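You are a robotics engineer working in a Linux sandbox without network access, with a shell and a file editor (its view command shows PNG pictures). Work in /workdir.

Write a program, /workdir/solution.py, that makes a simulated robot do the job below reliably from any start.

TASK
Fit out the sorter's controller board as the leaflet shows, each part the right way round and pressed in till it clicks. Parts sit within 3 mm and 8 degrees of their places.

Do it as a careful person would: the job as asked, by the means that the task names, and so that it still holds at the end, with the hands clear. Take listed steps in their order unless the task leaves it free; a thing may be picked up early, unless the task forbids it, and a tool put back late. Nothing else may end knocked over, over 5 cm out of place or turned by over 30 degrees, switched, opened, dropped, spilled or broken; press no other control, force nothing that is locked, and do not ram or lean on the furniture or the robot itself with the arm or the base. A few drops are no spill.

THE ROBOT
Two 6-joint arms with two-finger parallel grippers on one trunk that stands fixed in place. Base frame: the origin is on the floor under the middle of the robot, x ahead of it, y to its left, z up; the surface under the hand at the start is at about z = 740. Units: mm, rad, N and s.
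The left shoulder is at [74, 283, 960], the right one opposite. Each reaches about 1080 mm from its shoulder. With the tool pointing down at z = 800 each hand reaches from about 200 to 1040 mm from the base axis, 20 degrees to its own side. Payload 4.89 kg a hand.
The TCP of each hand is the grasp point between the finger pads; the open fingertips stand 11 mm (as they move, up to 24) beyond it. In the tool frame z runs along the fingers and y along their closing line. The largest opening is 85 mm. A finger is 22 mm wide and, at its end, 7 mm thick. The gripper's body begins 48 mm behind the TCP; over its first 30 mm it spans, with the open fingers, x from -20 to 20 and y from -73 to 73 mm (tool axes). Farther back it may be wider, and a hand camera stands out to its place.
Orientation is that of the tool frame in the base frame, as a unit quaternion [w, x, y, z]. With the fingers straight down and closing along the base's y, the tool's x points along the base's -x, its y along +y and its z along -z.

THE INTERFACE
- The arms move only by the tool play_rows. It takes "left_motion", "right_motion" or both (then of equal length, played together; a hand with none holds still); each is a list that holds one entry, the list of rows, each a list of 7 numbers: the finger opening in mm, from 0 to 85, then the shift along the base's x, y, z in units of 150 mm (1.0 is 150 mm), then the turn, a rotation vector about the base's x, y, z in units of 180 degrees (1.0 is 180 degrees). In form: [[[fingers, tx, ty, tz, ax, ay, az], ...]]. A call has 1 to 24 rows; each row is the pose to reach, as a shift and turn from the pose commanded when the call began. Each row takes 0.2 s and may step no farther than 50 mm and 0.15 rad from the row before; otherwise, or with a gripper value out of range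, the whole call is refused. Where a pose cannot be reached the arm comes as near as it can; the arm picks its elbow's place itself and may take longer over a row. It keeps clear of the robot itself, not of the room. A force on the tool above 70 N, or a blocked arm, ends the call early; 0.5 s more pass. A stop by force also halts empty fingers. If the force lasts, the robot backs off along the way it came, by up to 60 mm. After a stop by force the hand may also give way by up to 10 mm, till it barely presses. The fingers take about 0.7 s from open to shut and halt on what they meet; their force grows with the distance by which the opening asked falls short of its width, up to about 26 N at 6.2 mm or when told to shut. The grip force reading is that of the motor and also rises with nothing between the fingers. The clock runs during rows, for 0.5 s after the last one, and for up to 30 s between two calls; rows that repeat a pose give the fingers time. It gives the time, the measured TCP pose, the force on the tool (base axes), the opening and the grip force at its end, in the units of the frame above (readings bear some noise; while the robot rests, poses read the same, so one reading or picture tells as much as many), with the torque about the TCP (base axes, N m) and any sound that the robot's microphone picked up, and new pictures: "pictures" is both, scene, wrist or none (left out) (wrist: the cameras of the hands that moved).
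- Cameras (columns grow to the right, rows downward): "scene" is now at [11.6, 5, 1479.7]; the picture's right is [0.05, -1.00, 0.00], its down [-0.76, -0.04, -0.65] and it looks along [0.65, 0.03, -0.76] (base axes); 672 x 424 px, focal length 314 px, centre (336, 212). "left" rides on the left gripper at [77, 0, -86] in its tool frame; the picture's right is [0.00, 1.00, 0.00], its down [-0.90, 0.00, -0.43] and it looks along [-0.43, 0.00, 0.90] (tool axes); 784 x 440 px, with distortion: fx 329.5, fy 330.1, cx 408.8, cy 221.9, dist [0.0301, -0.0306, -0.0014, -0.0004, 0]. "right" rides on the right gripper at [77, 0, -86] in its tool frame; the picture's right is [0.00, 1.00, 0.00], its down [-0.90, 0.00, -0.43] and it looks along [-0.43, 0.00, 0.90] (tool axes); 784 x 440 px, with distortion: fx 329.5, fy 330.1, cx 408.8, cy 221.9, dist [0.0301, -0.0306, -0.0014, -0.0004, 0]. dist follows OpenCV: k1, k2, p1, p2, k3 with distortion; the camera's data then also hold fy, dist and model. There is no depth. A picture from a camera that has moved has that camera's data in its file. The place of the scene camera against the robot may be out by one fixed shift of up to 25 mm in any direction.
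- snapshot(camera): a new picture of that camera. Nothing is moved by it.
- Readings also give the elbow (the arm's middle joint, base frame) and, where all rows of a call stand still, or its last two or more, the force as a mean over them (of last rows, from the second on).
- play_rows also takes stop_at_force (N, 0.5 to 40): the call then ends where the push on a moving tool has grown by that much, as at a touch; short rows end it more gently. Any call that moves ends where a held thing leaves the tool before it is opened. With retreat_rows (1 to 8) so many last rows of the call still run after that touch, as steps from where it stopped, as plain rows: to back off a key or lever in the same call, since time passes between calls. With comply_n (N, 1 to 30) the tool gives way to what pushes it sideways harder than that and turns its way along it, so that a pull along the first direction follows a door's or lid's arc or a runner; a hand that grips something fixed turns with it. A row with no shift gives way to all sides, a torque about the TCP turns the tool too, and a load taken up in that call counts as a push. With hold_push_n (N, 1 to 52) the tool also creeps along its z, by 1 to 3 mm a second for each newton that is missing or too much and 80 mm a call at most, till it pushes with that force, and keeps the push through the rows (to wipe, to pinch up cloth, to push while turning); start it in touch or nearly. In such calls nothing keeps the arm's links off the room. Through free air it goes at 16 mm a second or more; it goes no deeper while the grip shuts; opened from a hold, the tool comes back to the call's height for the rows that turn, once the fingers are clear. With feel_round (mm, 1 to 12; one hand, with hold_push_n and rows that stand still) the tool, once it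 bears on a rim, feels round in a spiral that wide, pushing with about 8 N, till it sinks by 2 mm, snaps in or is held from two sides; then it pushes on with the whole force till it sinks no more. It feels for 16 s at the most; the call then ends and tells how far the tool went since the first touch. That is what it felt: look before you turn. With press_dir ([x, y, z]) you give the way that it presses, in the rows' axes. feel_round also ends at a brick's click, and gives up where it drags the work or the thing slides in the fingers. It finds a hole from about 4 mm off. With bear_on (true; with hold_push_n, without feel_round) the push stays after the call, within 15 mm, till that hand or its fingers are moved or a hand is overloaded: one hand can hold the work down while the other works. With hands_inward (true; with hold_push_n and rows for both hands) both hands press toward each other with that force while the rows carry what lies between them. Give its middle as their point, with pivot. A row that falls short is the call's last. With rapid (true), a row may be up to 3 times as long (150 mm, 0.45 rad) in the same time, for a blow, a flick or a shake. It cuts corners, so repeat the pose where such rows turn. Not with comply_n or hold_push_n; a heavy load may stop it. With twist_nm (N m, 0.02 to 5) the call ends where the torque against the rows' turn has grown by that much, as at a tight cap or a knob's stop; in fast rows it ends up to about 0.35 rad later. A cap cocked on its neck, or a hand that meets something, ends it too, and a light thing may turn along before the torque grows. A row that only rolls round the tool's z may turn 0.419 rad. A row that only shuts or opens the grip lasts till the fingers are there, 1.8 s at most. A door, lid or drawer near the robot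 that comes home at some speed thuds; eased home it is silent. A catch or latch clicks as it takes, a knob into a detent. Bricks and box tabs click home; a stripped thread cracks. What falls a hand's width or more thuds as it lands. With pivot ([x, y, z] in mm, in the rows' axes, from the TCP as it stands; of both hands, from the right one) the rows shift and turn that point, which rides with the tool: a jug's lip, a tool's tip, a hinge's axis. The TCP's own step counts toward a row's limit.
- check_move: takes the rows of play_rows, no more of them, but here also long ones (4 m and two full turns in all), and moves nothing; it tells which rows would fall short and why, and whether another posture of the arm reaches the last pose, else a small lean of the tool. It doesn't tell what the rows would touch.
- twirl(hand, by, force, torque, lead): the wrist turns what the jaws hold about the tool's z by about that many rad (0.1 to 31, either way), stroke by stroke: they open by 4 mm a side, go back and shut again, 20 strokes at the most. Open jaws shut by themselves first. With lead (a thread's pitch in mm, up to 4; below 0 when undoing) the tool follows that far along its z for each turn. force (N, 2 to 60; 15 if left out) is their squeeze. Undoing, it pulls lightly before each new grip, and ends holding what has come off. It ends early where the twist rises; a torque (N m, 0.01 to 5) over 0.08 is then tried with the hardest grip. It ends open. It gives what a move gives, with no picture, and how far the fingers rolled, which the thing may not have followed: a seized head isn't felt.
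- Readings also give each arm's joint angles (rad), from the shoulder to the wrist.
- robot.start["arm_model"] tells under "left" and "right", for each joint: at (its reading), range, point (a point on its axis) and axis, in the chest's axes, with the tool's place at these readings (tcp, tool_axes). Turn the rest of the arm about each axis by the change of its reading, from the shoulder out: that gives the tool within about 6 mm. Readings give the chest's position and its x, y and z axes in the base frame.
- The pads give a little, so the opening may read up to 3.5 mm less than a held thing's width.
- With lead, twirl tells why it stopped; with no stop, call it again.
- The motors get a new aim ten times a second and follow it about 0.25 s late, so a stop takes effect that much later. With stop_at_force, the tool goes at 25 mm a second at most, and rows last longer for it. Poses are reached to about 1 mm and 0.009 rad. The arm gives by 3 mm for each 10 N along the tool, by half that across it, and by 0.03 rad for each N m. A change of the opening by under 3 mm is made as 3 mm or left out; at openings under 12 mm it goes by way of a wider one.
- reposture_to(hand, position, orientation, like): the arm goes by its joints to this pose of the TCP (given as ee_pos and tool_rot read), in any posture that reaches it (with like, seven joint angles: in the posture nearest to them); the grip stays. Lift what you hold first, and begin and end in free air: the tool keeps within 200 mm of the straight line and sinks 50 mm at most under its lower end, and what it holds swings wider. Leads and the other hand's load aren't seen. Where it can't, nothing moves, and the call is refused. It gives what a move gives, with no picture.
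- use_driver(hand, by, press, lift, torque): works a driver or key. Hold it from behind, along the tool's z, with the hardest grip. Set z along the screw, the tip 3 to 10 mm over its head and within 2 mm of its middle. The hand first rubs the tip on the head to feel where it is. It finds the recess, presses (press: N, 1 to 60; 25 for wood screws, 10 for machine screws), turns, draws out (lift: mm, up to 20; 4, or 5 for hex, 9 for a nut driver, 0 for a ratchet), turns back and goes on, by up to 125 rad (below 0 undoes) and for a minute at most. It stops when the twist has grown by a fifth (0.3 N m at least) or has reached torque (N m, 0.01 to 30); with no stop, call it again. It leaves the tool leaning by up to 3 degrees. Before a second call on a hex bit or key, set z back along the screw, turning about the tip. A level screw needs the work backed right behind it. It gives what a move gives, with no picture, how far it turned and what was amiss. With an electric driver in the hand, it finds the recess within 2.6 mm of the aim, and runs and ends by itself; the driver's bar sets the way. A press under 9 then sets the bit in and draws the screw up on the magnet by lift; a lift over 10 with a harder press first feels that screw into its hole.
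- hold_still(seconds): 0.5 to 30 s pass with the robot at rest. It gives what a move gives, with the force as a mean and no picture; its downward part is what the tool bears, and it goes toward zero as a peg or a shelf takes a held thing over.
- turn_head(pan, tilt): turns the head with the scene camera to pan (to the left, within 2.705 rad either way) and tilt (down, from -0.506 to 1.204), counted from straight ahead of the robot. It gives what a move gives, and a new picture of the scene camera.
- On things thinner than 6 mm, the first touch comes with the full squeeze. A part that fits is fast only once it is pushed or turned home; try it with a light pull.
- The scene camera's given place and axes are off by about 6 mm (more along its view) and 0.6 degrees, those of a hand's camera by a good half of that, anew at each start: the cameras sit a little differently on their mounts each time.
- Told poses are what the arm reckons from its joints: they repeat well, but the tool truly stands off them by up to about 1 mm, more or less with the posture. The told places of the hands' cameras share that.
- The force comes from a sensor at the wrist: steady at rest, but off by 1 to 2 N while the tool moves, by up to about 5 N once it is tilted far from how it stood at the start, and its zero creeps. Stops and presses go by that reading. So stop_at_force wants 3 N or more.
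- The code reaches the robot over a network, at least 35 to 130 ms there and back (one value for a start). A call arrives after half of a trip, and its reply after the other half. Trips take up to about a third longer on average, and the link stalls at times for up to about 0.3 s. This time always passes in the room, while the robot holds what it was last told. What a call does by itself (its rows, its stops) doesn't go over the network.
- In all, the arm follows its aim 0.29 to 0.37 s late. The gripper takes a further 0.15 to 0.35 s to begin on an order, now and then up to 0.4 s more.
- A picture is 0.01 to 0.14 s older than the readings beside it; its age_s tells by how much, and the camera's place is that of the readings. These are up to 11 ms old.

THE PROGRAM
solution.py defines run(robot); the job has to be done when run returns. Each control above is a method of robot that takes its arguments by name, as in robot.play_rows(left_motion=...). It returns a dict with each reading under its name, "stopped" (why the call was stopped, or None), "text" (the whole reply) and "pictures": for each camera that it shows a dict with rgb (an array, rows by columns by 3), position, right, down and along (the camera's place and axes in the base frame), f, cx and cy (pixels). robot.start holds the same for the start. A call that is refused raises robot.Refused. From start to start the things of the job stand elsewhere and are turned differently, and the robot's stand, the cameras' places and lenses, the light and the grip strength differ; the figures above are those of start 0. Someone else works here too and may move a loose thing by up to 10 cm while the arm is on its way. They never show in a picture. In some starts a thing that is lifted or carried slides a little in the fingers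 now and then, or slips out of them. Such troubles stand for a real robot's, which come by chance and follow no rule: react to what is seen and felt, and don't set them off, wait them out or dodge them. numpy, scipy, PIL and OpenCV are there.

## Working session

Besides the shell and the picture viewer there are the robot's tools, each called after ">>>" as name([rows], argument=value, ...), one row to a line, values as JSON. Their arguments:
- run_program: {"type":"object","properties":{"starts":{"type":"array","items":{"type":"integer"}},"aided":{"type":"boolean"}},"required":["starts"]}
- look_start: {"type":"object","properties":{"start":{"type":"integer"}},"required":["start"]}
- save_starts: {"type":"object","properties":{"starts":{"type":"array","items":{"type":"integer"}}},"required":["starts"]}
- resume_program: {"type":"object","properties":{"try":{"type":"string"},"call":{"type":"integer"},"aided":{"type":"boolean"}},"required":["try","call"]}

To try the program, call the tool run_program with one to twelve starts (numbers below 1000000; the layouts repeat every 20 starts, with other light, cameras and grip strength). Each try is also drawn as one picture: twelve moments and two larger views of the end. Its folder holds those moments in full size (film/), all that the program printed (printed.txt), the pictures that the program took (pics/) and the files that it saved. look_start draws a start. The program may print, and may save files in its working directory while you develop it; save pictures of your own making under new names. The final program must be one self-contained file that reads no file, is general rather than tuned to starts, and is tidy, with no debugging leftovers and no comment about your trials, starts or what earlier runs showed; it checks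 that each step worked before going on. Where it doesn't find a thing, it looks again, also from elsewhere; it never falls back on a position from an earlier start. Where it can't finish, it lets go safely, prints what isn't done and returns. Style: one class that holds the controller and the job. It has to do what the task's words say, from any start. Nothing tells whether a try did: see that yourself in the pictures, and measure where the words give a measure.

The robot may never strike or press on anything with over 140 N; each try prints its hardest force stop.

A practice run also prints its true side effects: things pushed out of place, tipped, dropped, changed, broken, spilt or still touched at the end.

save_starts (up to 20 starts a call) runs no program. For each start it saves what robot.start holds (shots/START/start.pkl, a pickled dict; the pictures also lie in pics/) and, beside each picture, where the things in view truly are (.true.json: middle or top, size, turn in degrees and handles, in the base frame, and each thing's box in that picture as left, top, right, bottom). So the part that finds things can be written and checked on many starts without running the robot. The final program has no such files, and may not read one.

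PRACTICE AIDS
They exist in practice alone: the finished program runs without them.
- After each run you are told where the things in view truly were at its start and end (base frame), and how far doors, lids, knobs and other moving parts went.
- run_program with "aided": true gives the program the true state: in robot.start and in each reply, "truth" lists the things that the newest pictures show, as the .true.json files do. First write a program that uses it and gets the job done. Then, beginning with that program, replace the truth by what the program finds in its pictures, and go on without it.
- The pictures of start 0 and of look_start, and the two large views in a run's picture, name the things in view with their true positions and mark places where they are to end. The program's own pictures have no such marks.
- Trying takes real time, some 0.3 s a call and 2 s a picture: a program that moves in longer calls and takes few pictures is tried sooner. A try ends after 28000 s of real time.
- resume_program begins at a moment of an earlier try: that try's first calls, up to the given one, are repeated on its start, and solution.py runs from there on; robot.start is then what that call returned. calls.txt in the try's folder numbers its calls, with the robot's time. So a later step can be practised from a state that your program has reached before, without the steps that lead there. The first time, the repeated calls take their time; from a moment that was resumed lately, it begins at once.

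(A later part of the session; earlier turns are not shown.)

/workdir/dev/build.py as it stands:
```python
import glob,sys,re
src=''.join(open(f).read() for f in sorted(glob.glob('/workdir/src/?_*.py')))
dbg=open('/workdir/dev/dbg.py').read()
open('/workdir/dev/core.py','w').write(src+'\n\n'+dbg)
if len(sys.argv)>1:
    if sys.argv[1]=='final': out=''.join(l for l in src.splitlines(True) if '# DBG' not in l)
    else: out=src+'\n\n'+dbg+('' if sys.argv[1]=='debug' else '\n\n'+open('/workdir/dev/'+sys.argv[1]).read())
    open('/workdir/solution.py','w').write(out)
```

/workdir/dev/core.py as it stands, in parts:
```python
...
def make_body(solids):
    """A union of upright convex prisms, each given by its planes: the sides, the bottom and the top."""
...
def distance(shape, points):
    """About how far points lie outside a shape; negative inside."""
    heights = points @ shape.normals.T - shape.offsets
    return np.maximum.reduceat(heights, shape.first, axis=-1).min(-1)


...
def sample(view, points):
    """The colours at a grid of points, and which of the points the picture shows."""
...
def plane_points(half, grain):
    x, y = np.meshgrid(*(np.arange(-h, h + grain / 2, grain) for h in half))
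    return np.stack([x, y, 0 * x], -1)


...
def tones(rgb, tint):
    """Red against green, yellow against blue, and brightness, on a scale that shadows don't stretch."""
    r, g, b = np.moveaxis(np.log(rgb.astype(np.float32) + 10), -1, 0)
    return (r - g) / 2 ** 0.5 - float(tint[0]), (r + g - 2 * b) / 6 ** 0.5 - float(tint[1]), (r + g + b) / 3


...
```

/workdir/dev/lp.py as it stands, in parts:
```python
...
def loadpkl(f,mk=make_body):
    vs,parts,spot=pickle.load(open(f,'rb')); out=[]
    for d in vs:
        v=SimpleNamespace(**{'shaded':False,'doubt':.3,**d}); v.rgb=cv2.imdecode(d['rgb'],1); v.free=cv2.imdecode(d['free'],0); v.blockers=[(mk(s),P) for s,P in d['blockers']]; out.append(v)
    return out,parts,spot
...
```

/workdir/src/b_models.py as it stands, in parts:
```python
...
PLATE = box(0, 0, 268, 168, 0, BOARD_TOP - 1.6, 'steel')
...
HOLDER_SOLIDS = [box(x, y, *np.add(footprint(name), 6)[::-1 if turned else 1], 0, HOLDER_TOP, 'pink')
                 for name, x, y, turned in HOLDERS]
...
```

```bash
cd /workdir; cat src/b_models.py; cat src/a_geo.py
```

```text
# ---------------------------------------------------------------- the kit

PIN, KNOB_RISE, LEAD = 7.0, 0.5, 4.0
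TABLE, HOLDER_TOP, BOARD_TOP, SOCKET_TOP = -8.0, 10.0, 12.6, 21.6


def relay(colour):
    return [box(0, 0, 23.8, 19.8, 0, 22.9, colour),
            box(-6, 0, 1.2, 6.1, -PIN, 0, 'steel'), box(5, 0, 6.3, 1.2, -PIN, 0, 'steel')]


def fuse(colour):
    return [box(0, 0, 19, 4.4, 0, 12.4, colour), box(0, 0, 20, 6, 12.4, 15, colour)] \
        + [box(x, 0, 5.2, 1.3, -PIN, 0, 'steel') for x in (-5.5, 5.5)]


def plug(ways):
    width, places = 5.08 * ways, 5.08 * (np.arange(ways) - (ways - 1) / 2)
    return [box(0, 0, width, 13, 0, 16, 'green'), keyed(0, 0, width - 1.4, 7, 2.4, -PIN, 0, 'green')] \
        + [box(x, -6.45, 3.3, 0.25, 4, 8.4, 'hole') for x in places] \
        + [rod(x, 1.4, 3.2, 15.9, 16.3, 'steel', 10) for x in places]


def module(colour, width, depth, row, back, front):
    """A small circuit board on a long and a short row of pins."""
    return [box(0, 0, width, depth, 7, 8.6, colour)] \
        + [box(0, y, n + 0.7, 2.8, 0, 7, 'black') for y, n in ((row, back), (-row, front))] \
        + [box(0, y, n, 2.1, -PIN, 0, 'brass') for y, n in ((row, back), (-row, front))]


SOLIDS = {
    'display': module('white', 40, 29, 11, 18, 6) + [box(0, 0, 34, 17, 8.6, 10.5, 'steel')],
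    'processor': module('navy', 54, 26, 10, 44, 34)
    + [box(11.5, 0, 19, 14.2, 8.6, 11.8, 'steel'), box(-23.5, 0, 7, 8, 8.6, 11.7, 'steel'),
       box(-8.8, 0, 7.8, 7.8, 8.6, 10.1, 'black')],
    'driver': module('red', 22, 20, 7.5, 18, 12) + [box(0, 0, 13.7, 11, 8.6, 11.2, 'steel')]
    + [box(3.1 * i, 0, 1.3, 11, 11.2, 21, 'steel') for i in range(-2, 3)],
    'blue relay': relay('blue'), 'orange relay': relay('orange'),
    'yellow fuse': fuse('yellow'), 'red fuse': fuse('red'), 'purple fuse': fuse('purple'),
    'short plug': plug(3), 'medium plug': plug(4), 'long plug': plug(5),
    'knob': [rod(0, 0, 20, 0, 16, 'white', 24), rod(0, 0, 18, 15, 17.3, 'white', 24), rod(0, 0, 7, -0.1, 0.1, 'hole')],
    'buzzer': [rod(0, 0, 17.6, 0, 13, 'black', 24), rod(0, 0, 5, -PIN, 0, 'brass')],
}
SHAPES = {name: make_shape(solids, 1.0) for name, solids in SOLIDS.items()}

# The leaflet's steps, in their order: each part and where it goes on the board.
PLACES = [('display', -22, 2), ('processor', -90, 2),
          ('driver', 30, 2), ('driver', 72, 2),
          ('blue relay', -104, 52), ('orange relay', -62, 52), ('blue relay', -20, 52), ('orange relay', 22, 52),
          ('yellow fuse', 110, 60), ('red fuse', 110, 28), ('purple fuse', 110, -4),
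          ('short plug', -104, -50), ('long plug', -60, -50), ('short plug', -14, -50), ('medium plug', 30, -50),
          ('knob', 92, -50), ('buzzer', 66, 52)]
FOOTPRINTS = {'display': (26, 30), 'processor': (52, 28), 'driver': (25, 23), 'relay': (26, 22), 'fuse': (24, 10),
              'short plug': (19.4, 13), 'medium plug': (24.4, 13), 'long plug': (29.4, 13),
              'knob': (14, 14), 'buzzer': (16, 16)}
HOLDERS = [('relay', -305, 85, 0), ('relay', -245, 85, 90), ('relay', -185, 85, 0), ('driver', -305, 10, 90),
           ('display', -205, 10, 0), ('fuse', -305, -65, 0), ('short plug', -245, -65, 0),
           ('medium plug', -185, -65, 90), ('buzzer', 185, 85, 0), ('relay', 245, 85, 0), ('driver', 305, 85, 0),
           ('processor', 200, 10, 0), ('long plug', 295, 10, 0), ('fuse', 185, -65, 0),
           ('short plug', 245, -65, 90), ('fuse', 305, -65, 90)]


def footprint(name):
    return FOOTPRINTS.get(name) or FOOTPRINTS[name.split()[-1]]


def slots(name, x, y):
    """The openings in a socket's top: each is its pin with some play."""
    found = []
    for outline, z0, _, _ in SOLIDS[name]:
        if z0 < 0:
            middle, half = (outline.max(0) + outline.min(0)) / 2, np.ptp(outline, axis=0) / 2
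            wide = middle + (outline - middle) * (half + 0.65) / half
            found.append(prism(wide + (x, y), SOCKET_TOP - 0.1, SOCKET_TOP + 0.12, 'hole'))
    return found


MAT = box(0, 25, 679, 289, TABLE, 0, 'mat')
PLATE = box(0, 0, 268, 168, 0, BOARD_TOP - 1.6, 'steel')
CAPACITORS = [rod(x, y, 6, BOARD_TOP, 18.5, 'navy') for x, y in ((56.5, -41.5), (56.5, -53.5), (116, -34))]
HOLDER_SOLIDS = [box(x, y, *np.add(footprint(name), 6)[::-1 if turned else 1], 0, HOLDER_TOP, 'pink')
                 for name, x, y, turned in HOLDERS]
BOARD_SOLIDS = [box(0, 0, 260, 160, BOARD_TOP - 1.6, BOARD_TOP, 'board')] \
    + [box(x, y, *footprint(name), BOARD_TOP, SOCKET_TOP,
           'green' if 'plug' in name else 'steel' if name == 'knob' else 'black') for name, x, y in PLACES] \
    + [rod(x, y, 6, SOCKET_TOP, SOCKET_TOP + 9, 'steel') for name, x, y in PLACES if name == 'knob']
SLOT_SOLIDS = [solid for place in PLACES for solid in slots(*place)]
BOARD = make_shape(BOARD_SOLIDS + SLOT_SOLIDS, 2.0)
LEAFLET = make_shape([box(-62, 20, 430, 40, 0, 310)], 15.0)
LEAFLET_POSE = shift(0, 178, TABLE) @ turn('x', -30)


# ---------------------------------------------------------------- the arms and hands

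HANDS = ('left', 'right')
OTHER = {'left': 'right', 'right': 'left'}
SIDE = {'left': 1, 'right': -1}
PAD_WIDTH, PAD_THICKNESS, PAD_LENGTH = 22.0, 7.0, 37.5
LONGEST_STRETCH, LARGEST_ROLL, FARTHEST_ACROSS = 805.0, 168.0, 240.0


def tip_depth(gap):
    """How far the fingertips stand beyond the TCP at that opening."""
    return math.sqrt(57.5 ** 2 - (gap / 2 - 5.5) ** 2) - 33.3


def finger_solids(gap):
    tip, solids = tip_depth(gap), []
    for side in (-1, 1):
        solids += [box(0, side * (gap + PAD_THICKNESS) / 2, PAD_WIDTH, PAD_THICKNESS, tip - PAD_LENGTH, tip),
                   box(0, side * (gap / 2 + 10.5), 16, 7, tip - 45, tip - 9),
                   box(0, side * (gap / 2 + 7.5), 40, 15, tip - 75, tip - PAD_LENGTH),
                   box(0, side * (gap / 2 + 24), 30, 18, tip - 80, tip - 43)]
    return solids


@functools.lru_cache(maxsize=None)
def finger_shape(gap):
    return make_shape(finger_solids(gap), 2.5)


WRIST = make_shape([box(0, 0, 76, 130, -110, -48), box(77, 0, 60, 50, -130, -62), rod(0, 0, 95, -300, -110)], 25.0)


def posture(hand, pose):
    """For a tool pose in the base frame: how far the arm is stretched, its last joint's angle in degrees,
    the sine of the angle that keeps its wrist from locking up, and how high the forearm ends."""
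    axis = pose[:3, 2]
    wrist = pose[:3, 3] - 242.2 * axis - (60, SIDE[hand] * 420, 960)
    heading = math.atan2(wrist[1], wrist[0]) + SIDE[hand] * math.asin(min(1, 134 / math.hypot(*wrist[:2])))
    ahead = np.array([math.cos(heading), math.sin(heading), 0])
    link = np.cross((-ahead[1], ahead[0], 0), axis)
    knuckle = wrist + 100 * unit(link)
    roll = math.atan2(pose[:3, 0] @ np.cross(axis, link), pose[:3, 0] @ link)
    return SimpleNamespace(stretch=math.hypot(knuckle @ ahead, knuckle[2]), roll=math.degrees(roll),
                           bend=np.linalg.norm(link), height=960 + min(wrist[2], knuckle[2]))


def reaches(hand, pose, floor):
    """Whether an arm gets to that pose with ease, clear of the floor and of the other arm's corner."""
    arm, across = posture(hand, pose), -SIDE[hand] * apply(pose, [(0, 0, 0), (0, 0, -160)])[:, 1]
    return (250 < arm.stretch < LONGEST_STRETCH and abs(arm.roll) < LARGEST_ROLL and arm.bend > 0.3
            and arm.height > floor + 125 and across.max() < FARTHEST_ACROSS)


def glide(hand, start, end, step):
    """The rows from start to end: a straight line, turning the way that the last joint allows."""
    rolls = [posture(hand, pose).roll for pose in (start, end)]
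    lean = swing(start[:3, 2], end[:3, 2])
    length, degrees = apart(start, end)
    count = max(1, math.ceil(length / step), math.ceil(degrees / 8.2))
    while True:
        track = [start]
        for share in np.arange(1, count) / count:
            pose = frame(Rotation.from_rotvec(share * lean).as_matrix() @ start[:3, :3],
                         start[:3, 3] + share * (end[:3, 3] - start[:3, 3]))
            track.append(pose @ turn('z', rolls[0] + share * (rolls[1] - rolls[0]) - posture(hand, pose).roll))
        track.append(end)
        widest = max(apart(a, b)[1] for a, b in zip(track, track[1:]))
        if widest < 8.4 or count > 150:
            return track[1:]
        count = max(count + 1, int(count * widest / 8.4))
"""Fits out the sorter's controller board.

The hand cameras are calibrated on the board itself. Each part is then found by fitting its
model to the pictures, picked up, passed to the other hand if it lies on its side, measured
once more in the fingers and pressed into its socket till it clicks.

Lengths are in mm. The kit's frame has its origin on the mat under the board's middle, x to
the right and y away from the reader. A part's frame has its origin where it meets its socket.
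"""
import contextlib
import functools
import itertools
import math
from types import SimpleNamespace

import cv2
import numpy as np
from scipy.optimize import least_squares
from scipy.spatial import ConvexHull
from scipy.spatial.transform import Rotation


def changed(record, **values):
    return SimpleNamespace(**{**vars(record), **values})


# ---------------------------------------------------------------- poses

def frame(rot=None, at=(0, 0, 0)):
    """A 4 x 4 pose."""
    pose = np.eye(4)
    if rot is not None:
        pose[:3, :3] = rot
    pose[:3, 3] = at
    return pose


def shift(x, y, z):
    return frame(None, (x, y, z))


def turn(axis, degrees):
    i, j = {'x': (1, 2), 'y': (2, 0), 'z': (0, 1)}[axis]
    pose, c, s = np.eye(4), math.cos(math.radians(degrees)), math.sin(math.radians(degrees))
    pose[[i, i, j, j], [i, j, i, j]] = c, -s, s, c
    return pose


def inverse(pose):
    return frame(pose[:3, :3].T, -pose[:3, :3].T @ pose[:3, 3])


def apply(pose, points):
    return np.asarray(points, float) @ pose[:3, :3].T + pose[:3, 3]


def nudge(steps):
    """The pose for a step of three shifts and a rotation vector, or the poses for many."""
    steps = np.asarray(steps, float)
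    poses = np.tile(np.eye(4), (*steps.shape[:-1], 1, 1))
    poses[..., :3, :3] = Rotation.from_rotvec(steps[..., 3:]).as_matrix()
    poses[..., :3, 3] = steps[..., :3]
    return poses


def step_of(pose):
    return np.r_[pose[:3, 3], Rotation.from_matrix(pose[:3, :3]).as_rotvec()]


def unit(v):
    return v / (np.linalg.norm(v, axis=-1, keepdims=True) + 1e-12)


def apart(a, b):
    """How many millimetres and degrees lie between two poses."""
    step = step_of(inverse(a) @ b)
    return np.linalg.norm(step[:3]), math.degrees(np.linalg.norm(step[3:]))


def swing(a, b):
    """The rotation vector that takes direction a to direction b by the shortest way."""
    normal = np.cross(a, b)
    return unit(normal) * math.atan2(np.linalg.norm(normal), np.dot(a, b))


# ---------------------------------------------------------------- solids

def prism(outline, z0, z1, colour):
    return np.array(outline, float), z0, z1, colour


def box(x, y, dx, dy, z0, z1, colour=None):
    signs = ((-1, -1), (1, -1), (1, 1), (-1, 1))
    return prism([(x + a * dx / 2, y + b * dy / 2) for a, b in signs], z0, z1, colour)


def rod(x, y, diameter, z0, z1, colour=None, sides=12):
    a = np.arange(sides) * 2 * math.pi / sides
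    return prism(np.c_[x + diameter / 2 * np.cos(a), y + diameter / 2 * np.sin(a)], z0, z1, colour)


def keyed(x, y, dx, dy, cut, z0, z1, colour):
    """A box whose two front corners are cut off."""
    a, b = dx / 2, dy / 2
    outline = [(-a, cut - b), (cut - a, -b), (a - cut, -b), (a, cut - b), (a, b), (-a, b)]
    return prism(np.add(outline, (x, y)), z0, z1, colour)


def corners_of(solid):
    outline, z0, z1, _ = solid
    return np.vstack([np.c_[outline, np.full(len(outline), z)] for z in (z0, z1)])


def make_body(solids):
    """A union of upright convex prisms, each given by its planes: the sides, the bottom and the top."""
    normals, offsets, first = [], [], []
    for outline, z0, z1, _ in solids:
        sides = unit((np.roll(outline, -1, 0) - outline)[:, ::-1] * (1, -1))
        first.append(len(normals))
        normals += [(*side, 0) for side in sides] + [(0, 0, -1), (0, 0, 1)]
        offsets += [*(sides * outline).sum(1), -z0, z1]
    corners = np.vstack([corners_of(solid) for solid in solids])
    low, high = corners.min(0), corners.max(0)
    return SimpleNamespace(solids=solids, normals=np.array(normals), offsets=np.array(offsets), first=first,
                           corners=corners, low=low, high=high, middle=(low + high) / 2)


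def block_of(body):
    return box(*body.middle[:2], *(body.high - body.low)[:2], body.low[2], body.high[2])


def make_shape(solids, pitch):
    """A body with points along its edges at about that pitch."""
    shape, ends, faces, smooth = make_body(solids), [], [], []
    for solid, base in zip(solids, shape.first):
        low, high = np.split(corners_of(solid), 2)
        n = len(low)
        for i in range(n):
            j = (i + 1) % n
            ends += [(high[i], high[j]), (low[i], low[j]), (low[j], high[j])]
            faces += [(base + i, base + n + 1), (base + i, base + n), (base + i, base + j)]
            smooth += [False, False, n > 8]
    ends = np.array(ends)
    span = ends[:, 1] - ends[:, 0]
    length = np.linalg.norm(span, axis=1)
    count = np.where(length < 0.3, 0, np.maximum(1, np.round(length / pitch))).astype(int)
    edge = np.repeat(np.arange(len(count)), count)
    along = np.concatenate([(np.arange(n) + 0.5) / n for n in count if n])
    points, sides = ends[edge, 0] + along[:, None] * span[edge], shape.normals[np.array(faces)[edge]]
    bare = (distance(shape, points + 0.04 * sides[:, 0] - 0.1 * sides[:, 1]) > 0) \
        | (distance(shape, points + 0.04 * sides[:, 1] - 0.1 * sides[:, 0]) > 0)
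    edge = edge[bare]
    shape.points, shape.sides, shape.tangents = points[bare], sides[bare], unit(span[edge])
    shape.lengths, shape.smooth = length[edge] / count[edge], np.array(smooth)[edge]
    return shape


def skin(body, pitch):
    """Points spread over a body's surface at about that pitch, with their normals, areas and colours."""
    def spread(length):
        count = max(1, round(length / pitch))
        return (np.arange(count) + 0.5) / count

    rows = []
    for (outline, z0, z1, colour), base in zip(body.solids, body.first):
        n, low, size = len(outline), outline.min(0), np.ptp(outline, axis=0)
        every = max(1, round(pitch / np.linalg.norm(outline[1] - outline[0]))) if n > 8 else 1
        for i in range(0, n, every):
            a, span = outline[i], outline[(i + 1) % n] - outline[i]
            cells = list(itertools.product(spread(np.linalg.norm(span)), spread(z1 - z0)))
            area = every * np.linalg.norm(span) * (z1 - z0) / len(cells)
            rows += [((*(a + s * span), z0 + t * (z1 - z0)), body.normals[base + i], area, colour) for s, t in cells]
        cells = low + size * np.array(list(itertools.product(*map(spread, size))))
        within = cells[(cells @ body.normals[base:base + n, :2].T < body.offsets[base:base + n]).all(1)]
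        rows += [((*cell, z), (0, 0, way), size.prod() / len(cells), colour)
                 for cell in within for z, way in ((z0, -1), (z1, 1))]
    points, normals, areas, colours = map(np.array, zip(*rows))
    bare = (distance(body, points + 0.05 * normals) > 0) & (areas > 0.1 * pitch ** 2)
    return points[bare], normals[bare], areas[bare], colours[bare]


def distance(shape, points):
    """About how far points lie outside a shape; negative inside."""
    heights = points @ shape.normals.T - shape.offsets
    return np.maximum.reduceat(heights, shape.first, axis=-1).min(-1)


def cast(shape, starts, ends):
    """How far (0 to 1) along each segment a shape is met; inf where it isn't."""
    a = (np.atleast_2d(starts) @ shape.normals.T - shape.offsets).astype(np.float32)
    b = (np.atleast_2d(ends) @ shape.normals.T - shape.offsets).astype(np.float32)
    with np.errstate(divide='ignore', invalid='ignore'):
        t = a / (a - b)
    enter = np.maximum.reduceat(np.where(a > 0, np.where(b > 0, np.float32(2), t), np.float32(0)), shape.first, axis=1)
    leave = np.minimum.reduceat(np.where(b > 0, t, np.float32(1)), shape.first, axis=1)
    return np.where(enter < np.minimum(leave, 1), enter, np.inf).min(1)


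def visible(shape, eye):
    """Indices of the shape's edge points that show from eye."""
    facing = np.einsum('nkj,nj->nk', shape.sides, unit(eye - shape.points)) > 0.02
    index = np.flatnonzero(np.where(shape.smooth, facing[:, 0] != facing[:, 1], facing.any(1)))
    lift = np.where(facing[index, :, None], 0.06, -0.03) * shape.sides[index]
    return index[np.isinf(cast(shape, shape.points[index] + lift.sum(1), eye))]


# ---------------------------------------------------------------- pictures

def blurred(image, sigma):
    return cv2.GaussianBlur(image.astype(np.float32), (0, 0), sigma)


def make_view(picture):
    """A picture with its lens, its camera's pose (right, down, along) and the things known to be in the way."""
    u, _, v = np.linalg.svd(np.array([picture[k] for k in ('right', 'down', 'along')], float).T)
    rgb = np.ascontiguousarray(picture['rgb'], np.uint8)
    return SimpleNamespace(rgb=rgb, free=np.ones(rgb.shape[:2], np.uint8), pose=frame(u @ v, picture['position']),
                           focal=np.array([picture['f'], picture.get('fy', picture['f'])]),
                           centre=np.array([picture['cx'], picture['cy']]) - 0.5,
                           lens=np.array(picture.get('dist', np.zeros(5)), float),
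                           tint=np.zeros(2), shaded=False, doubt=0.3, blockers=[])


def past(view, blockers):
    """The same view with these bodies, each at its pose, in the way as well."""
    return changed(view, blockers=view.blockers + blockers)


def pixels(view, local):
    """Pixels of points given in the camera's axes."""
    depth = np.maximum(local[..., 2], 1.0)
    x, y = local[..., 0] / depth, local[..., 1] / depth
    r = np.minimum(x * x + y * y, 2.4)
    k1, k2, p1, p2, k3 = view.lens.astype(local.dtype)
    gain = 1 + r * (k1 + r * (k2 + r * k3))
    u = x * gain + 2 * p1 * x * y + p2 * (r + 2 * x * x)
    v = y * gain + 2 * p2 * x * y + p1 * (r + 2 * y * y)
    return (np.stack([u, v], -1) * view.focal + view.centre).astype(local.dtype)


def project(view, points):
    return pixels(view, apply(inverse(view.pose), points))


def sample(view, points):
    """The colours at a grid of points, and which of the points the picture shows."""
    local = apply(inverse(view.pose), points).astype(np.float32)
    uv = pixels(view, local)
    shown = (cv2.remap(view.free, uv, None, cv2.INTER_NEAREST) > 0) \
        & (np.hypot(local[..., 0], local[..., 1]) < 1.5 * local[..., 2])
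    return cv2.remap(view.rgb, uv, None, cv2.INTER_CUBIC, borderMode=cv2.BORDER_REPLICATE), shown


def blank(view, solids, pose):
    """Leave out of a picture all that these solids cover."""
    for solid in solids:
        corners = apply(inverse(view.pose) @ pose, corners_of(solid))
        local = np.vstack([share * corners[:, None] + (1 - share) * corners for share in np.linspace(0, 0.5, 12)])
        local = local[np.hypot(local[..., 0], local[..., 1]) < 2.2 * local[..., 2]]
        if len(local):
            cv2.fillConvexPoly(view.free, cv2.convexHull(np.round(pixels(view, local)).astype(np.int32)), 0)


def shows(view, points, margin=3):
    """Which points lie within the picture and behind nothing known."""
    uv = project(view, points)
    shown = ((uv > margin) & (uv < np.array(view.rgb.shape[1::-1]) - 1 - margin)).all(-1)
    u, v = np.round(uv[shown]).astype(int).T
    shown[shown] = view.free[v, u] > 0
    for shape, pose in view.blockers:
        back = inverse(pose)
        shown[shown] = np.isinf(cast(shape, apply(back, points[shown]), apply(back, view.pose[:3, 3])))
    return shown


def find_edges(view, points, tangents, reach):
    """Search across a model's edges for the picture's.

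    Gives for each point the pixels that it moves across its edge per millimetre in x, y and z,
    the pixels that it is off, and a weight."""
    uv = project(view, points)
    low = np.maximum(uv.min(0) - reach - 6, 0).astype(int)
    high = (uv.max(0) + reach + 7).astype(int)
    smooth = blurred(view.rgb[low[1]:high[1], low[0]:high[0]], 0.7)
    normal = unit((project(view, points + 0.1 * tangents) - uv)[:, ::-1] * (1, -1))
    lever = np.stack([((project(view, points + 0.01 * axis) - uv) * normal).sum(1) / 0.01 for axis in np.eye(3)], 1)
    offsets = np.arange(-reach - 0.5, reach + 0.6, 0.5)
    grid = (uv[:, None] - low + offsets[None, :, None] * normal[:, None]).astype(np.float32)
    gx, gy = (cv2.remap(cv2.Scharr(smooth, cv2.CV_32F, 1 - k, k) / 32, grid, None, cv2.INTER_LINEAR) for k in (0, 1))
    nx, ny = normal[:, 0, None, None], normal[:, 1, None, None]
    across = np.linalg.norm(gx * nx + gy * ny, axis=2)
    power = np.maximum(across - 0.7 * np.linalg.norm(gy * nx - gx * ny, axis=2), 0)[:, 1:-1]
    left, mid, right = across[:, :-2], across[:, 1:-1], across[:, 2:]
    power = np.where((mid >= left) & (mid > right), power, 0)
    best = (power / (power + 12) * np.exp(-0.5 * (offsets[1:-1] / (0.6 * reach)) ** 2)).argmax(1)
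    left, mid, right, power = (a[np.arange(len(uv)), best] for a in (left, mid, right, power))
    fine = np.clip(0.25 * (left - right) / np.minimum(left - 2 * mid + right, -1e-3), -0.5, 0.5)
    return lever, offsets[best + 1] + fine, np.clip((power - 2) / 8, 0, 1)


def fit_edges(shape, pose, views, reaches, slack):
    """Move a shape till its edges lie on those of the pictures.

    slack tells how far it is likely to be off, along and about its own axes. Gives the pose, the share of
    edges found, and how far from that pose each view, whose own place is in some doubt, sees it."""
    first, centred, drifts = pose, shift(*shape.middle), np.zeros((len(views), 3))
    prior = np.diag(np.r_[slack, np.repeat([view.doubt for view in views], 3)] ** -2.0)
    for reach in reaches:
        rows = [np.zeros((1, len(prior) + 2))]
        for view, drift, which in zip(views, drifts, np.eye(len(views))):
            seen = shift(*drift) @ pose
            index = visible(shape, apply(inverse(seen), view.pose[:3, 3]))
            index = index[shows(view, apply(seen, shape.points[index]), reach + 2)]
            if len(index):
                points, tangents = shape.points[index], shape.tangents[index] @ pose[:3, :3].T
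                lever, gap, weight = find_edges(view, apply(seen, points), tangents, reach)
                own = lever @ pose[:3, :3]
                rows.append(np.c_[own, np.cross(points - shape.middle, own), np.kron(which, lever), gap, weight])
        rows = np.vstack(rows)
        slope, gap, weight, step = rows[:, :-2], rows[:, -2], rows[:, -1], np.zeros(len(prior))
        moved = np.r_[step_of(inverse(first @ centred) @ pose @ centred), drifts.ravel()]
        for width in (1, 0.5, 0.3, 0.3, 0.3):
            trusted = slope.T * (0.3 * weight / (1 + ((gap - slope @ step) / (width * reach)) ** 2) ** 2)
            step = np.linalg.solve(trusted @ slope + prior, trusted @ gap - prior @ moved)
        pose, drifts = pose @ centred @ nudge(step[:6]) @ inverse(centred), drifts + step[6:].reshape(-1, 3)
    return pose, float((weight * np.exp(-0.5 * (gap - slope @ step) ** 2)).mean()), drifts
```

```bash
cd /workdir; cat dev/dbg.py; cat dev/lp.py; cat dev/pp.py; cat dev/v2.py; cat dev/t4.py; cat dev/cs.py; ls runs | tail -30; ls runs/015_start139 | head -20
```

```text
import pickle
np.set_printoptions(suppress=True,linewidth=200)
_N=[0]
def dbg(*a):
    with open('log.txt','a') as f: print(*a,file=f)
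def show(tag,views,parts,spot=None):
    _N[0]+=1; ims=[]
    for v in views:
        c=middle_of(parts[0]) if parts else spot; half=40 if parts and parts[0].name in('processor','display') else 27; size=150
        uv=project(v,np.array(c,float)); h=half*v.focal[0]/apply(inverse(v.pose),c)[2]
        M=np.array([[size/2/h,0,size/2-uv[0]*size/2/h],[0,size/2/h,size/2-uv[1]*size/2/h]])
        im=cv2.warpAffine(v.rgb,M,(size,size),flags=cv2.INTER_CUBIC); im=(255*(im/max(60,np.percentile(im,98))).clip(0,1)**.7).astype(np.uint8)
        for p in parts:
            sh=SHAPES[p.name]; i=visible(sh,apply(inverse(p.pose),v.pose[:3,3])); pts=apply(p.pose,sh.points[i]); pts=pts[shows(v,pts)]
            for u,w in np.round(project(v,pts)@M[:,:2].T+M[:,2]).astype(int):
                if 0<=u<size and 0<=w<size: im[w,u]=(255,255,0)
        cv2.putText(im,f'{_N[0]} {tag}',(2,10),0,.38,(255,0,255)); ims.append(im)
    cv2.imwrite(f'd{_N[0]:03d}_{tag}.png',np.hstack(ims)[...,::-1]); dbg(f'      [{_N[0]}]')
    pickle.dump(([dict(vars(v),rgb=cv2.imencode('.png',v.rgb)[1],free=cv2.imencode('.png',v.free)[1],blockers=[(b.solids,P) for b,P in v.blockers]) for v in views],parts,spot),open(f'd{_N[0]:03d}_{tag}.pkl','wb'))
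_plan=BoardFitter.plan
def _logged_plan(self,part,index):
    if not hasattr(self,'reply'): return _plan(self,part,index)
    T=[(np.linalg.norm(apply(inverse(self.kit['left']),t['centre'])-middle_of(part)),t) for t in self.reply.get('truth') or [] if 'centre' in t]
    if T:
        d,t=min(T,key=lambda x:x[0]); tilt=math.degrees(math.acos(np.clip(part.pose[2,2],-1,1)))
        if d>4 or abs(tilt-t.get('tilt',0))>12: dbg(f'  TRUTH {t["name"]} d {d:.1f} tilt {t.get("tilt",0)} mine {tilt:.0f}')
    dbg('  up',np.round(part.pose[2,:3],2))
    pickle.dump(({k:v for k,v in vars(self).items() if k not in('robot','reply')},part,index),open(f'p{_N[0]:03d}.pkl','wb'))
    return _plan(self,part,index)
BoardFitter.plan=_logged_plan
from core import *
import glob,re,sys
def loadpkl(f,mk=make_body):
    vs,parts,spot=pickle.load(open(f,'rb')); out=[]
    for d in vs:
        v=SimpleNamespace(**{'shaded':False,'doubt':.3,**d}); v.rgb=cv2.imdecode(d['rgb'],1); v.free=cv2.imdecode(d['free'],0); v.blockers=[(mk(s),P) for s,P in d['blockers']]; out.append(v)
    return out,parts,spot
def tile(v,parts,c=None,size=130,half=27,txt=''):
    c=middle_of(parts[0]) if c is None else c
    if parts and parts[0].name in('processor','display'): half*=1.5
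    uv=project(v,np.array(c,float)); h=half*v.focal[0]/apply(inverse(v.pose),c)[2]
    M=np.array([[size/2/h,0,size/2-uv[0]*size/2/h],[0,size/2/h,size/2-uv[1]*size/2/h]])
    im=cv2.warpAffine(v.rgb,M,(size,size),flags=cv2.INTER_CUBIC); im=(255*(im/max(60,np.percentile(im,98))).clip(0,1)**.7).astype(np.uint8)
    for p in parts:
        sh=SHAPES[p.name]; i=visible(sh,apply(inverse(p.pose),v.pose[:3,3])); pts=apply(p.pose,sh.points[i]); pts=pts[shows(v,pts)]
        for u,w in np.round(project(v,pts)@M[:,:2].T+M[:,2]).astype(int):
            if 0<=u<size and 0<=w<size: im[w,u]=(255,255,0)
    cv2.putText(im,txt,(2,10),0,.38,(255,0,255)); return im
def sheet(ims,n=12,f='/workdir/pics/a.png'):
    ims=ims+[0*ims[0]]*(-len(ims)%n); cv2.imwrite(f,np.vstack([np.hstack(ims[i:i+n]) for i in range(0,len(ims),n)])[...,::-1])
from q3 import *
def state(f):
    d,p,i=pickle.load(open('../runs/'+f,'rb')); F=BoardFitter.__new__(BoardFitter); vars(F).update(d); return F,p,i
# v2.py size half run:n[:x,y,z] ... -> plain tiles of all views
from lp import *
ims=[]; size,half=int(sys.argv[1]),float(sys.argv[2])
for a in sys.argv[3:]:
    a=a.split(':'); vs,parts,spot=loadpkl(glob.glob(f'../runs/{a[0]}/d{int(a[1]):03d}_*.pkl')[0])
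    c=np.array(eval(a[2]),float) if len(a)>2 and a[2] else middle_of(parts[0]) if parts else spot
    vs=[v for v in vs if shows(v,c[None])[0]] or vs
    ims+=([tile(v,parts if len(a)>3 else [],c,size,half,txt=a[0][-3:]+':'+a[1]) for v in vs[:3]]+[np.zeros((size,size,3),np.uint8)]*3)[:3]
sheet(ims,1400//size//3*3)
from lv import *
ims=[]
for a in sys.argv[1:]:
    r,n=a.split(':'); f,p,i=state(f'{r}/p{int(n):03d}.pkl'); vs,_,_=loadpkl(f'../runs/{r}/d{int(n):03d}_loc.pkl')
    f.tried=[]; f.leads=find_leads(p,vs)
    try: pl=f.plan(p,i)
    except GiveUp as e: pl=None
    print(a,np.round(middle_of(p)),pl and desc(pl))
    ims+=[draw(f,p,pl,a[-7:])[70:-70,70:-70],tile(vs[1],[],middle_of(p),300,75)[::-1,::-1].copy()]
sheet(ims,4)
# one line per attempt
import sys,re,subprocess
out=subprocess.run(['python','/workdir/dev/seg.py']+sys.argv[1:],capture_output=True,text=True).stdout
for s in re.split(r'(?=== \d+ )',out):
    if not s.strip(): continue
    name=re.match(r'== \d+ (.*?) t=',s)[1]
    near=re.findall(r' near .*',s); m=near and re.search(name+r', (\d\.\d+), (\[.*?\])',near[-1])
    n=re.findall(r'\[(\d+)\] (?:TRUTH.*\n )?up (\[.*?\])',s); pl=re.search(r'plan (\w+( \w+)?) (left|right) hold (\S+) gap (\d+) tips (\[.*?\])',s)
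    x=[f'{len(near)}x' if len(near)>1 else '','S' if 'survey' in s else '',m and m[1]+m[2].replace(', ',',') or '',n and f'#{n[-1][0]} up{n[-1][1]}' or '',pl and f'{pl[1]} h{pl[4]} {pl[6]}' or '']
    x+=re.findall(r'TRUTH.*|grasp \w+ width .*|shoved \[.*?\]|!! .*|DROP.*|SLIP at \[.*?\]|seated.*',s)
    print(' '.join(y for y in x if y).replace('dropped on purpose','').replace('grasp ','').replace('width ','').replace('the fingers ','')[:230])
012_start27
012_start35
013_start40
013_start41
013_start42
013_start43
013_start44
013_start45
013_start46
013_start47
013_start52
013_start55
013_start56
013_start57
014_start105
014_start107
014_start113
014_start119
015_start123
015_start125
015_start127
015_start128
015_start129
015_start130
015_start131
015_start133
015_start134
015_start136
015_start138
015_start139
calls.txt
d001_loc.pkl
d001_loc.png
d002_pre.pkl
d002_pre.png
d003_held.pkl
d003_held.png
d004_loc.pkl
d004_loc.png
d005_loc.pkl
d005_loc.png
d006_loc.pkl
d006_loc.png
d007_loc.pkl
d007_loc.png
d008_loc.pkl
d008_loc.png
d009_pre.pkl
d009_pre.png
d010_held.pkl
```

```bash
cd /workdir; grep -H "review" runs/015_start*/log.txt | cut -c1-330 | head -40; ls runs/015_start1*/*rev*.pkl
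```

```text
runs/015_start123/log.txt:  review [(0, 0.87), (1, 0.72), (2, 0.6), (3, 0.62), (4, 0.85), (5, 0.91), (6, 0.83), (7, 0.91), (8, 0.81), (9, 0.71), (10, 0.62), (11, 0.45), (12, 0.48), (13, 0.45), (14, 0.49), (15, 0.8), (16, 0.0)]
runs/015_start125/log.txt:  review [(0, 0.86), (1, 0.69), (2, 0.55), (3, 0.62), (4, 0.82), (5, 0.9), (6, 0.8), (7, 0.9), (8, 0.81), (9, 0.68), (10, 0.56), (11, 0.47), (12, 0.46), (13, 0.46), (14, 0.5), (15, 0.79), (16, 0.0)]
runs/015_start127/log.txt:  review [(0, 0.86), (1, 0.7), (2, 0.6), (3, 0.65), (4, 0.81), (5, 0.91), (6, 0.82), (7, 0.92), (8, 0.8), (10, 0.64), (11, 0.48), (12, 0.5), (13, 0.49), (14, 0.47), (15, 0.79), (16, 0.0)]
runs/015_start128/log.txt:  review [(0, 0.42), (1, 0.2), (2, 0.28), (3, 0.28), (4, 0.42), (5, 0.46), (6, 0.43), (7, 0.47), (8, 0.24), (9, 0.2)]
runs/015_start128/log.txt:  review [(0, 0.42), (1, 0.24), (4, 0.41), (5, 0.47), (6, 0.43), (7, 0.73)]
runs/015_start128/log.txt:  review [(0, 0.5), (1, 0.32), (4, 0.44), (5, 0.49), (6, 0.44), (7, 0.76)]
runs/015_start128/log.txt:  review [(0, 0.89), (1, 0.66), (4, 0.77), (5, 0.91), (6, 0.8), (7, 0.9), (8, 0.81)]
runs/015_start128/log.txt:  review [(0, 0.89), (1, 0.67), (4, 0.82), (5, 0.9), (6, 0.79), (7, 0.89), (8, 0.77), (9, 0.66)]
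runs/015_start128/log.txt:  review [(0, 0.87), (1, 0.68), (4, 0.82), (5, 0.92), (6, 0.81), (7, 0.88), (8, 0.77), (9, 0.66), (10, 0.6), (11, 0.45), (12, 0.46), (13, 0.46), (14, 0.45), (15, 0.77), (16, 0.0)]
runs/015_start129/log.txt:  review [(0, 0.86), (1, 0.7), (2, 0.59), (3, 0.61), (4, 0.81), (5, 0.9), (6, 0.8), (7, 0.91), (8, 0.8), (9, 0.68), (10, 0.57), (11, 0.49), (12, 0.5), (13, 0.46), (14, 0.45), (15, 0.79), (16, 0.0)]
runs/015_start130/log.txt:  review [(0, 0.87), (1, 0.71), (2, 0.63), (3, 0.65), (4, 0.8), (5, 0.88), (6, 0.77), (7, 0.92), (8, 0.81), (9, 0.7), (10, 0.64), (11, 0.46), (12, 0.48), (13, 0.49), (14, 0.47), (15, 0.77), (16, 0.0)]
runs/015_start131/log.txt:  review [(0, 0.87), (1, 0.71), (2, 0.62), (3, 0.64), (4, 0.82), (5, 0.91), (6, 0.78), (7, 0.93), (8, 0.81), (10, 0.66), (11, 0.46), (12, 0.47), (13, 0.48), (14, 0.48), (15, 0.79), (16, 0.0)]
runs/015_start133/log.txt:  review [(0, 0.87), (1, 0.74), (2, 0.6), (3, 0.67), (4, 0.83), (5, 0.9), (6, 0.81), (7, 0.93), (9, 0.71), (11, 0.46), (12, 0.47), (13, 0.5), (14, 0.46), (15, 0.79), (16, 0.0)]
runs/015_start134/log.txt:  review [(0, 0.89), (1, 0.67), (2, 0.58), (3, 0.61), (4, 0.85), (5, 0.91), (6, 0.84), (7, 0.91), (9, 0.71), (10, 0.54), (11, 0.51), (12, 0.49), (13, 0.43), (14, 0.41), (15, 0.75), (16, 0.0)]
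runs/015_start136/log.txt:  review [(0, 0.88), (1, 0.75), (2, 0.62), (3, 0.58), (4, 0.84), (5, 0.93), (6, 0.81), (7, 0.94), (8, 0.83), (9, 0.71), (10, 0.71), (11, 0.46), (13, 0.47), (14, 0.49), (15, 0.79), (16, 0.0)]
runs/015_start138/log.txt:  review [(0, 0.88), (1, 0.75), (2, 0.61), (3, 0.67), (4, 0.87), (5, 0.95), (6, 0.81), (7, 0.93), (8, 0.83), (9, 0.72), (10, 0.69), (11, 0.49), (12, 0.5), (13, 0.49), (14, 0.46), (16, 0.0)]
runs/015_start139/log.txt:  review [(0, 0.87), (1, 0.73), (2, 0.62), (4, 0.81), (5, 0.91), (6, 0.81), (7, 0.75), (8, 0.8), (9, 0.67), (10, 0.67), (11, 0.45), (12, 0.46), (13, 0.46), (14, 0.5), (15, 0.8), (16, 0.0)]
runs/015_start123/d138_rev.pkl
runs/015_start125/d136_rev.pkl
runs/015_start127/d153_rev.pkl
runs/015_start128/d126_rev.pkl
runs/015_start128/d132_rev.pkl
runs/015_start128/d138_rev.pkl
runs/015_start128/d156_rev.pkl
runs/015_start128/d162_rev.pkl
runs/015_start128/d223_rev.pkl
runs/015_start129/d153_rev.pkl
runs/015_start130/d141_rev.pkl
runs/015_start131/d183_rev.pkl
runs/015_start133/d192_rev.pkl
runs/015_start134/d196_rev.pkl
runs/015_start136/d166_rev.pkl
runs/015_start138/d212_rev.pkl
runs/015_start139/d172_rev.pkl
```

```bash
cd /workdir; python dev/build.py; cd dev; export OMP_NUM_THREADS=1; python v2.py 220 30 015_start123:138:66,52,28 015_start134:196:66,52,28 015_start128:126:66,52,22 015_start139:172:66,52,28
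```

```text
(no output)
```

View /workdir/pics/a.png

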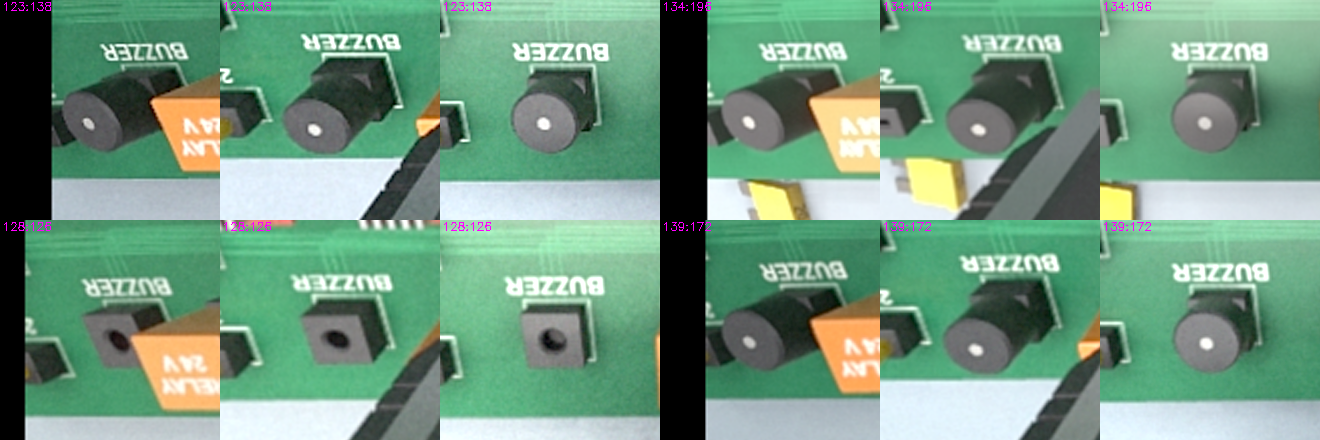

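```bash
cd /workdir/dev; export OMP_NUM_THREADS=1; cat > u1.py <<'E'
from lp import *
grid = plane_points((330, 110), 4) + (0, 25, 0)
bare = distance(make_body([PLATE] + HOLDER_SOLIDS), grid + (0, 0, 5)) > 10
for r in ['015_start123','015_start134','015_start139','015_start128','015_start131']:
    out={'left':[],'right':[]}
    for f in sorted(glob.glob(f'../runs/{r}/d*_loc.pkl'))[::3]+glob.glob(f'../runs/{r}/d*_rev.pkl')[:1]:
        vs,_,_=loadpkl(f)
        for v in vs[::2]:
            rgb,sh=sample(v,grid); m=sh&bare
            if m.sum()>200: out[v.hand].append(np.median(tones(rgb[m],v.tint)[2]))
    for h in out: print(r,h,np.round(out[h],2))
for r,n in [('015_start123',138),('015_start134',196),('015_start139',172),('015_start131',183)]:
    vs,_,_=loadpkl(f'../runs/{r}/d{n:03d}_rev.pkl')
    for v in vs:
        g=np.array([[[66+5,52,34.6],[66-5,52,34.6],[66,57,34.6]]],float); rgb,sh=sample(v,g)
        if sh.all():
            rm,s2=sample(v,grid); m=s2&bare
            b,_=sample(v,np.array([[[60,30,12.6],[85,40,12.6]]]))
            print(r,np.round(np.mean(tones(rgb,v.tint),axis=(1,2)),2),'board',np.round(np.mean(tones(b,v.tint),axis=(1,2)),2),'mat',np.round(np.median(tones(rm[m],v.tint)[2]),2))
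E
python u1.py
```

```text
015_start123 left [4.99 4.93 4.92 4.93 5.03 4.95 4.9  5.02 5.1  5.05 5.01 5.12 5.14 5.11 5.03 5.04 5.04 4.92 4.89 5.03]
015_start123 right [5.07 4.99 4.92 4.98 5.12 5.05 4.86 4.95 4.79 4.69 4.98]
015_start134 left [5.24 5.24 5.4  5.42 5.3  5.48 5.28 5.49 5.37 5.49 5.36 5.36 5.44 5.37 5.22 5.3  5.33 5.4  5.36 5.36 5.34 5.36 5.24 5.43]
015_start134 right [5.15 5.16 5.26 5.26 4.96 4.87 4.8  4.85 4.82 4.85 4.88 4.97 4.79 4.82 4.87 4.92 4.9  4.81 4.85 4.84 4.94 5.14 5.22 5.24 5.18 4.96 5.06 5.17 5.03 4.86 4.89 5.09]
015_start139 left [4.83 4.76 4.87 4.92 4.96 4.82 5.05 5.03 4.77 4.82 4.87 4.92 4.86 4.93 4.94 4.87 4.83 4.79 4.86 4.81 4.78 4.89]
015_start139 right [4.65 4.88 4.88 4.84 4.95 4.82 5.   4.92 4.86 4.8  5.01 4.97 4.91 4.81 4.75 4.7  4.74 4.74 4.86]
015_start128 left [5.05 4.96 5.17 5.13 5.12 4.95 5.21 4.98 5.04 5.09 5.02 5.17 5.13 5.3  5.14 5.07 5.21 5.25 5.07 5.01 5.04 5.18 5.11 5.08 5.15 5.15 4.98 5.1 ]
015_start128 right [5.03 5.31 5.22 4.97 5.02 4.95 4.89 5.03 4.89 4.94 4.95 5.32 5.29 5.06 5.12 4.95 5.09 5.   5.05 4.88 5.   5.22 5.34 5.17 5.22 5.22 5.25 5.1 ]
015_start131 left [4.99 4.81 4.95 5.14 4.94 5.   5.07 4.96 5.04 4.96 5.04 5.04 5.09 4.95 5.07 4.92 4.79 4.99]
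015_start131 right [5.   5.19 5.12 5.04 4.95 4.9  5.13 5.13 5.12 5.05 5.07 5.09 5.01 5.05 4.9  4.95 4.93 5.03 5.08 4.95 5.08 4.93 4.94 5.03 5.   5.04 4.86 5.03 4.97 4.9  4.97 5.13 4.95 5.12 4.94 5.05 4.88 5.09]
015_start123 [-0.   -0.05  4.15] board [-0.65 -0.07  4.24] mat 4.89
015_start123 [-0.   -0.03  4.15] board [-0.62 -0.06  4.29] mat 5.07
015_start123 [-0.   -0.03  4.34] board [-0.36  0.01  4.56] mat 5.03
015_start123 [-0.01 -0.03  3.59] board [-0.41 -0.02  3.96] mat 4.77
015_start123 [ 0.01 -0.02  3.92] board [-0.57 -0.03  3.85] mat 4.98
015_start123 [-0.02 -0.02  4.11] board [-0.44 -0.    4.27] mat 4.76
015_start134 [-0.   -0.03  4.64] board [-0.63 -0.05  4.74] mat 5.24
015_start134 [-0.01 -0.03  4.55] board [-0.64 -0.06  4.64] mat 5.33
015_start134 [-0.   -0.02  4.58] board [-0.34  0.01  4.97] mat 5.43
015_start134 [-0.01 -0.03  4.  ] board [-0.38 -0.02  4.04] mat 5.02
015_start134 [-0.01 -0.03  4.06] board [-0.57 -0.03  4.11] mat 5.09
015_start134 [ 0.   -0.03  4.25] board [-0.41  0.    4.45] mat 4.96
015_start139 [ 0.   -0.03  4.08] board [-0.65 -0.07  4.22] mat 4.78
015_start139 [-0.   -0.04  4.12] board [-0.62 -0.06  4.29] mat 4.9
015_start139 [-0.01 -0.03  4.24] board [-0.4  -0.01  4.41] mat 4.89
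015_start139 [-0.   -0.03  3.55] board [-0.52 -0.04  3.77] mat 4.69
015_start139 [-0.01 -0.04  3.76] board [-0.55 -0.02  3.8 ] mat 4.86
015_start139 [-0.   -0.02  4.  ] board [-0.48 -0.01  4.17] mat 4.65
015_start131 [-0.01 -0.04  4.18] board [-0.65 -0.07  4.31] mat 4.79
015_start131 [-0.01 -0.03  4.12] board [-0.62 -0.06  4.28] mat 4.95
015_start131 [-0.02 -0.03  4.23] board [-0.38 -0.    4.52] mat 4.99
015_start131 [-0.   -0.03  3.87] board [-0.43 -0.01  4.07] mat 4.97
015_start131 [-0.   -0.03  4.04] board [-0.58 -0.05  4.1 ] mat 5.09
015_start131 [-0.01 -0.03  4.17] board [-0.44 -0.02  4.39] mat 4.89
```

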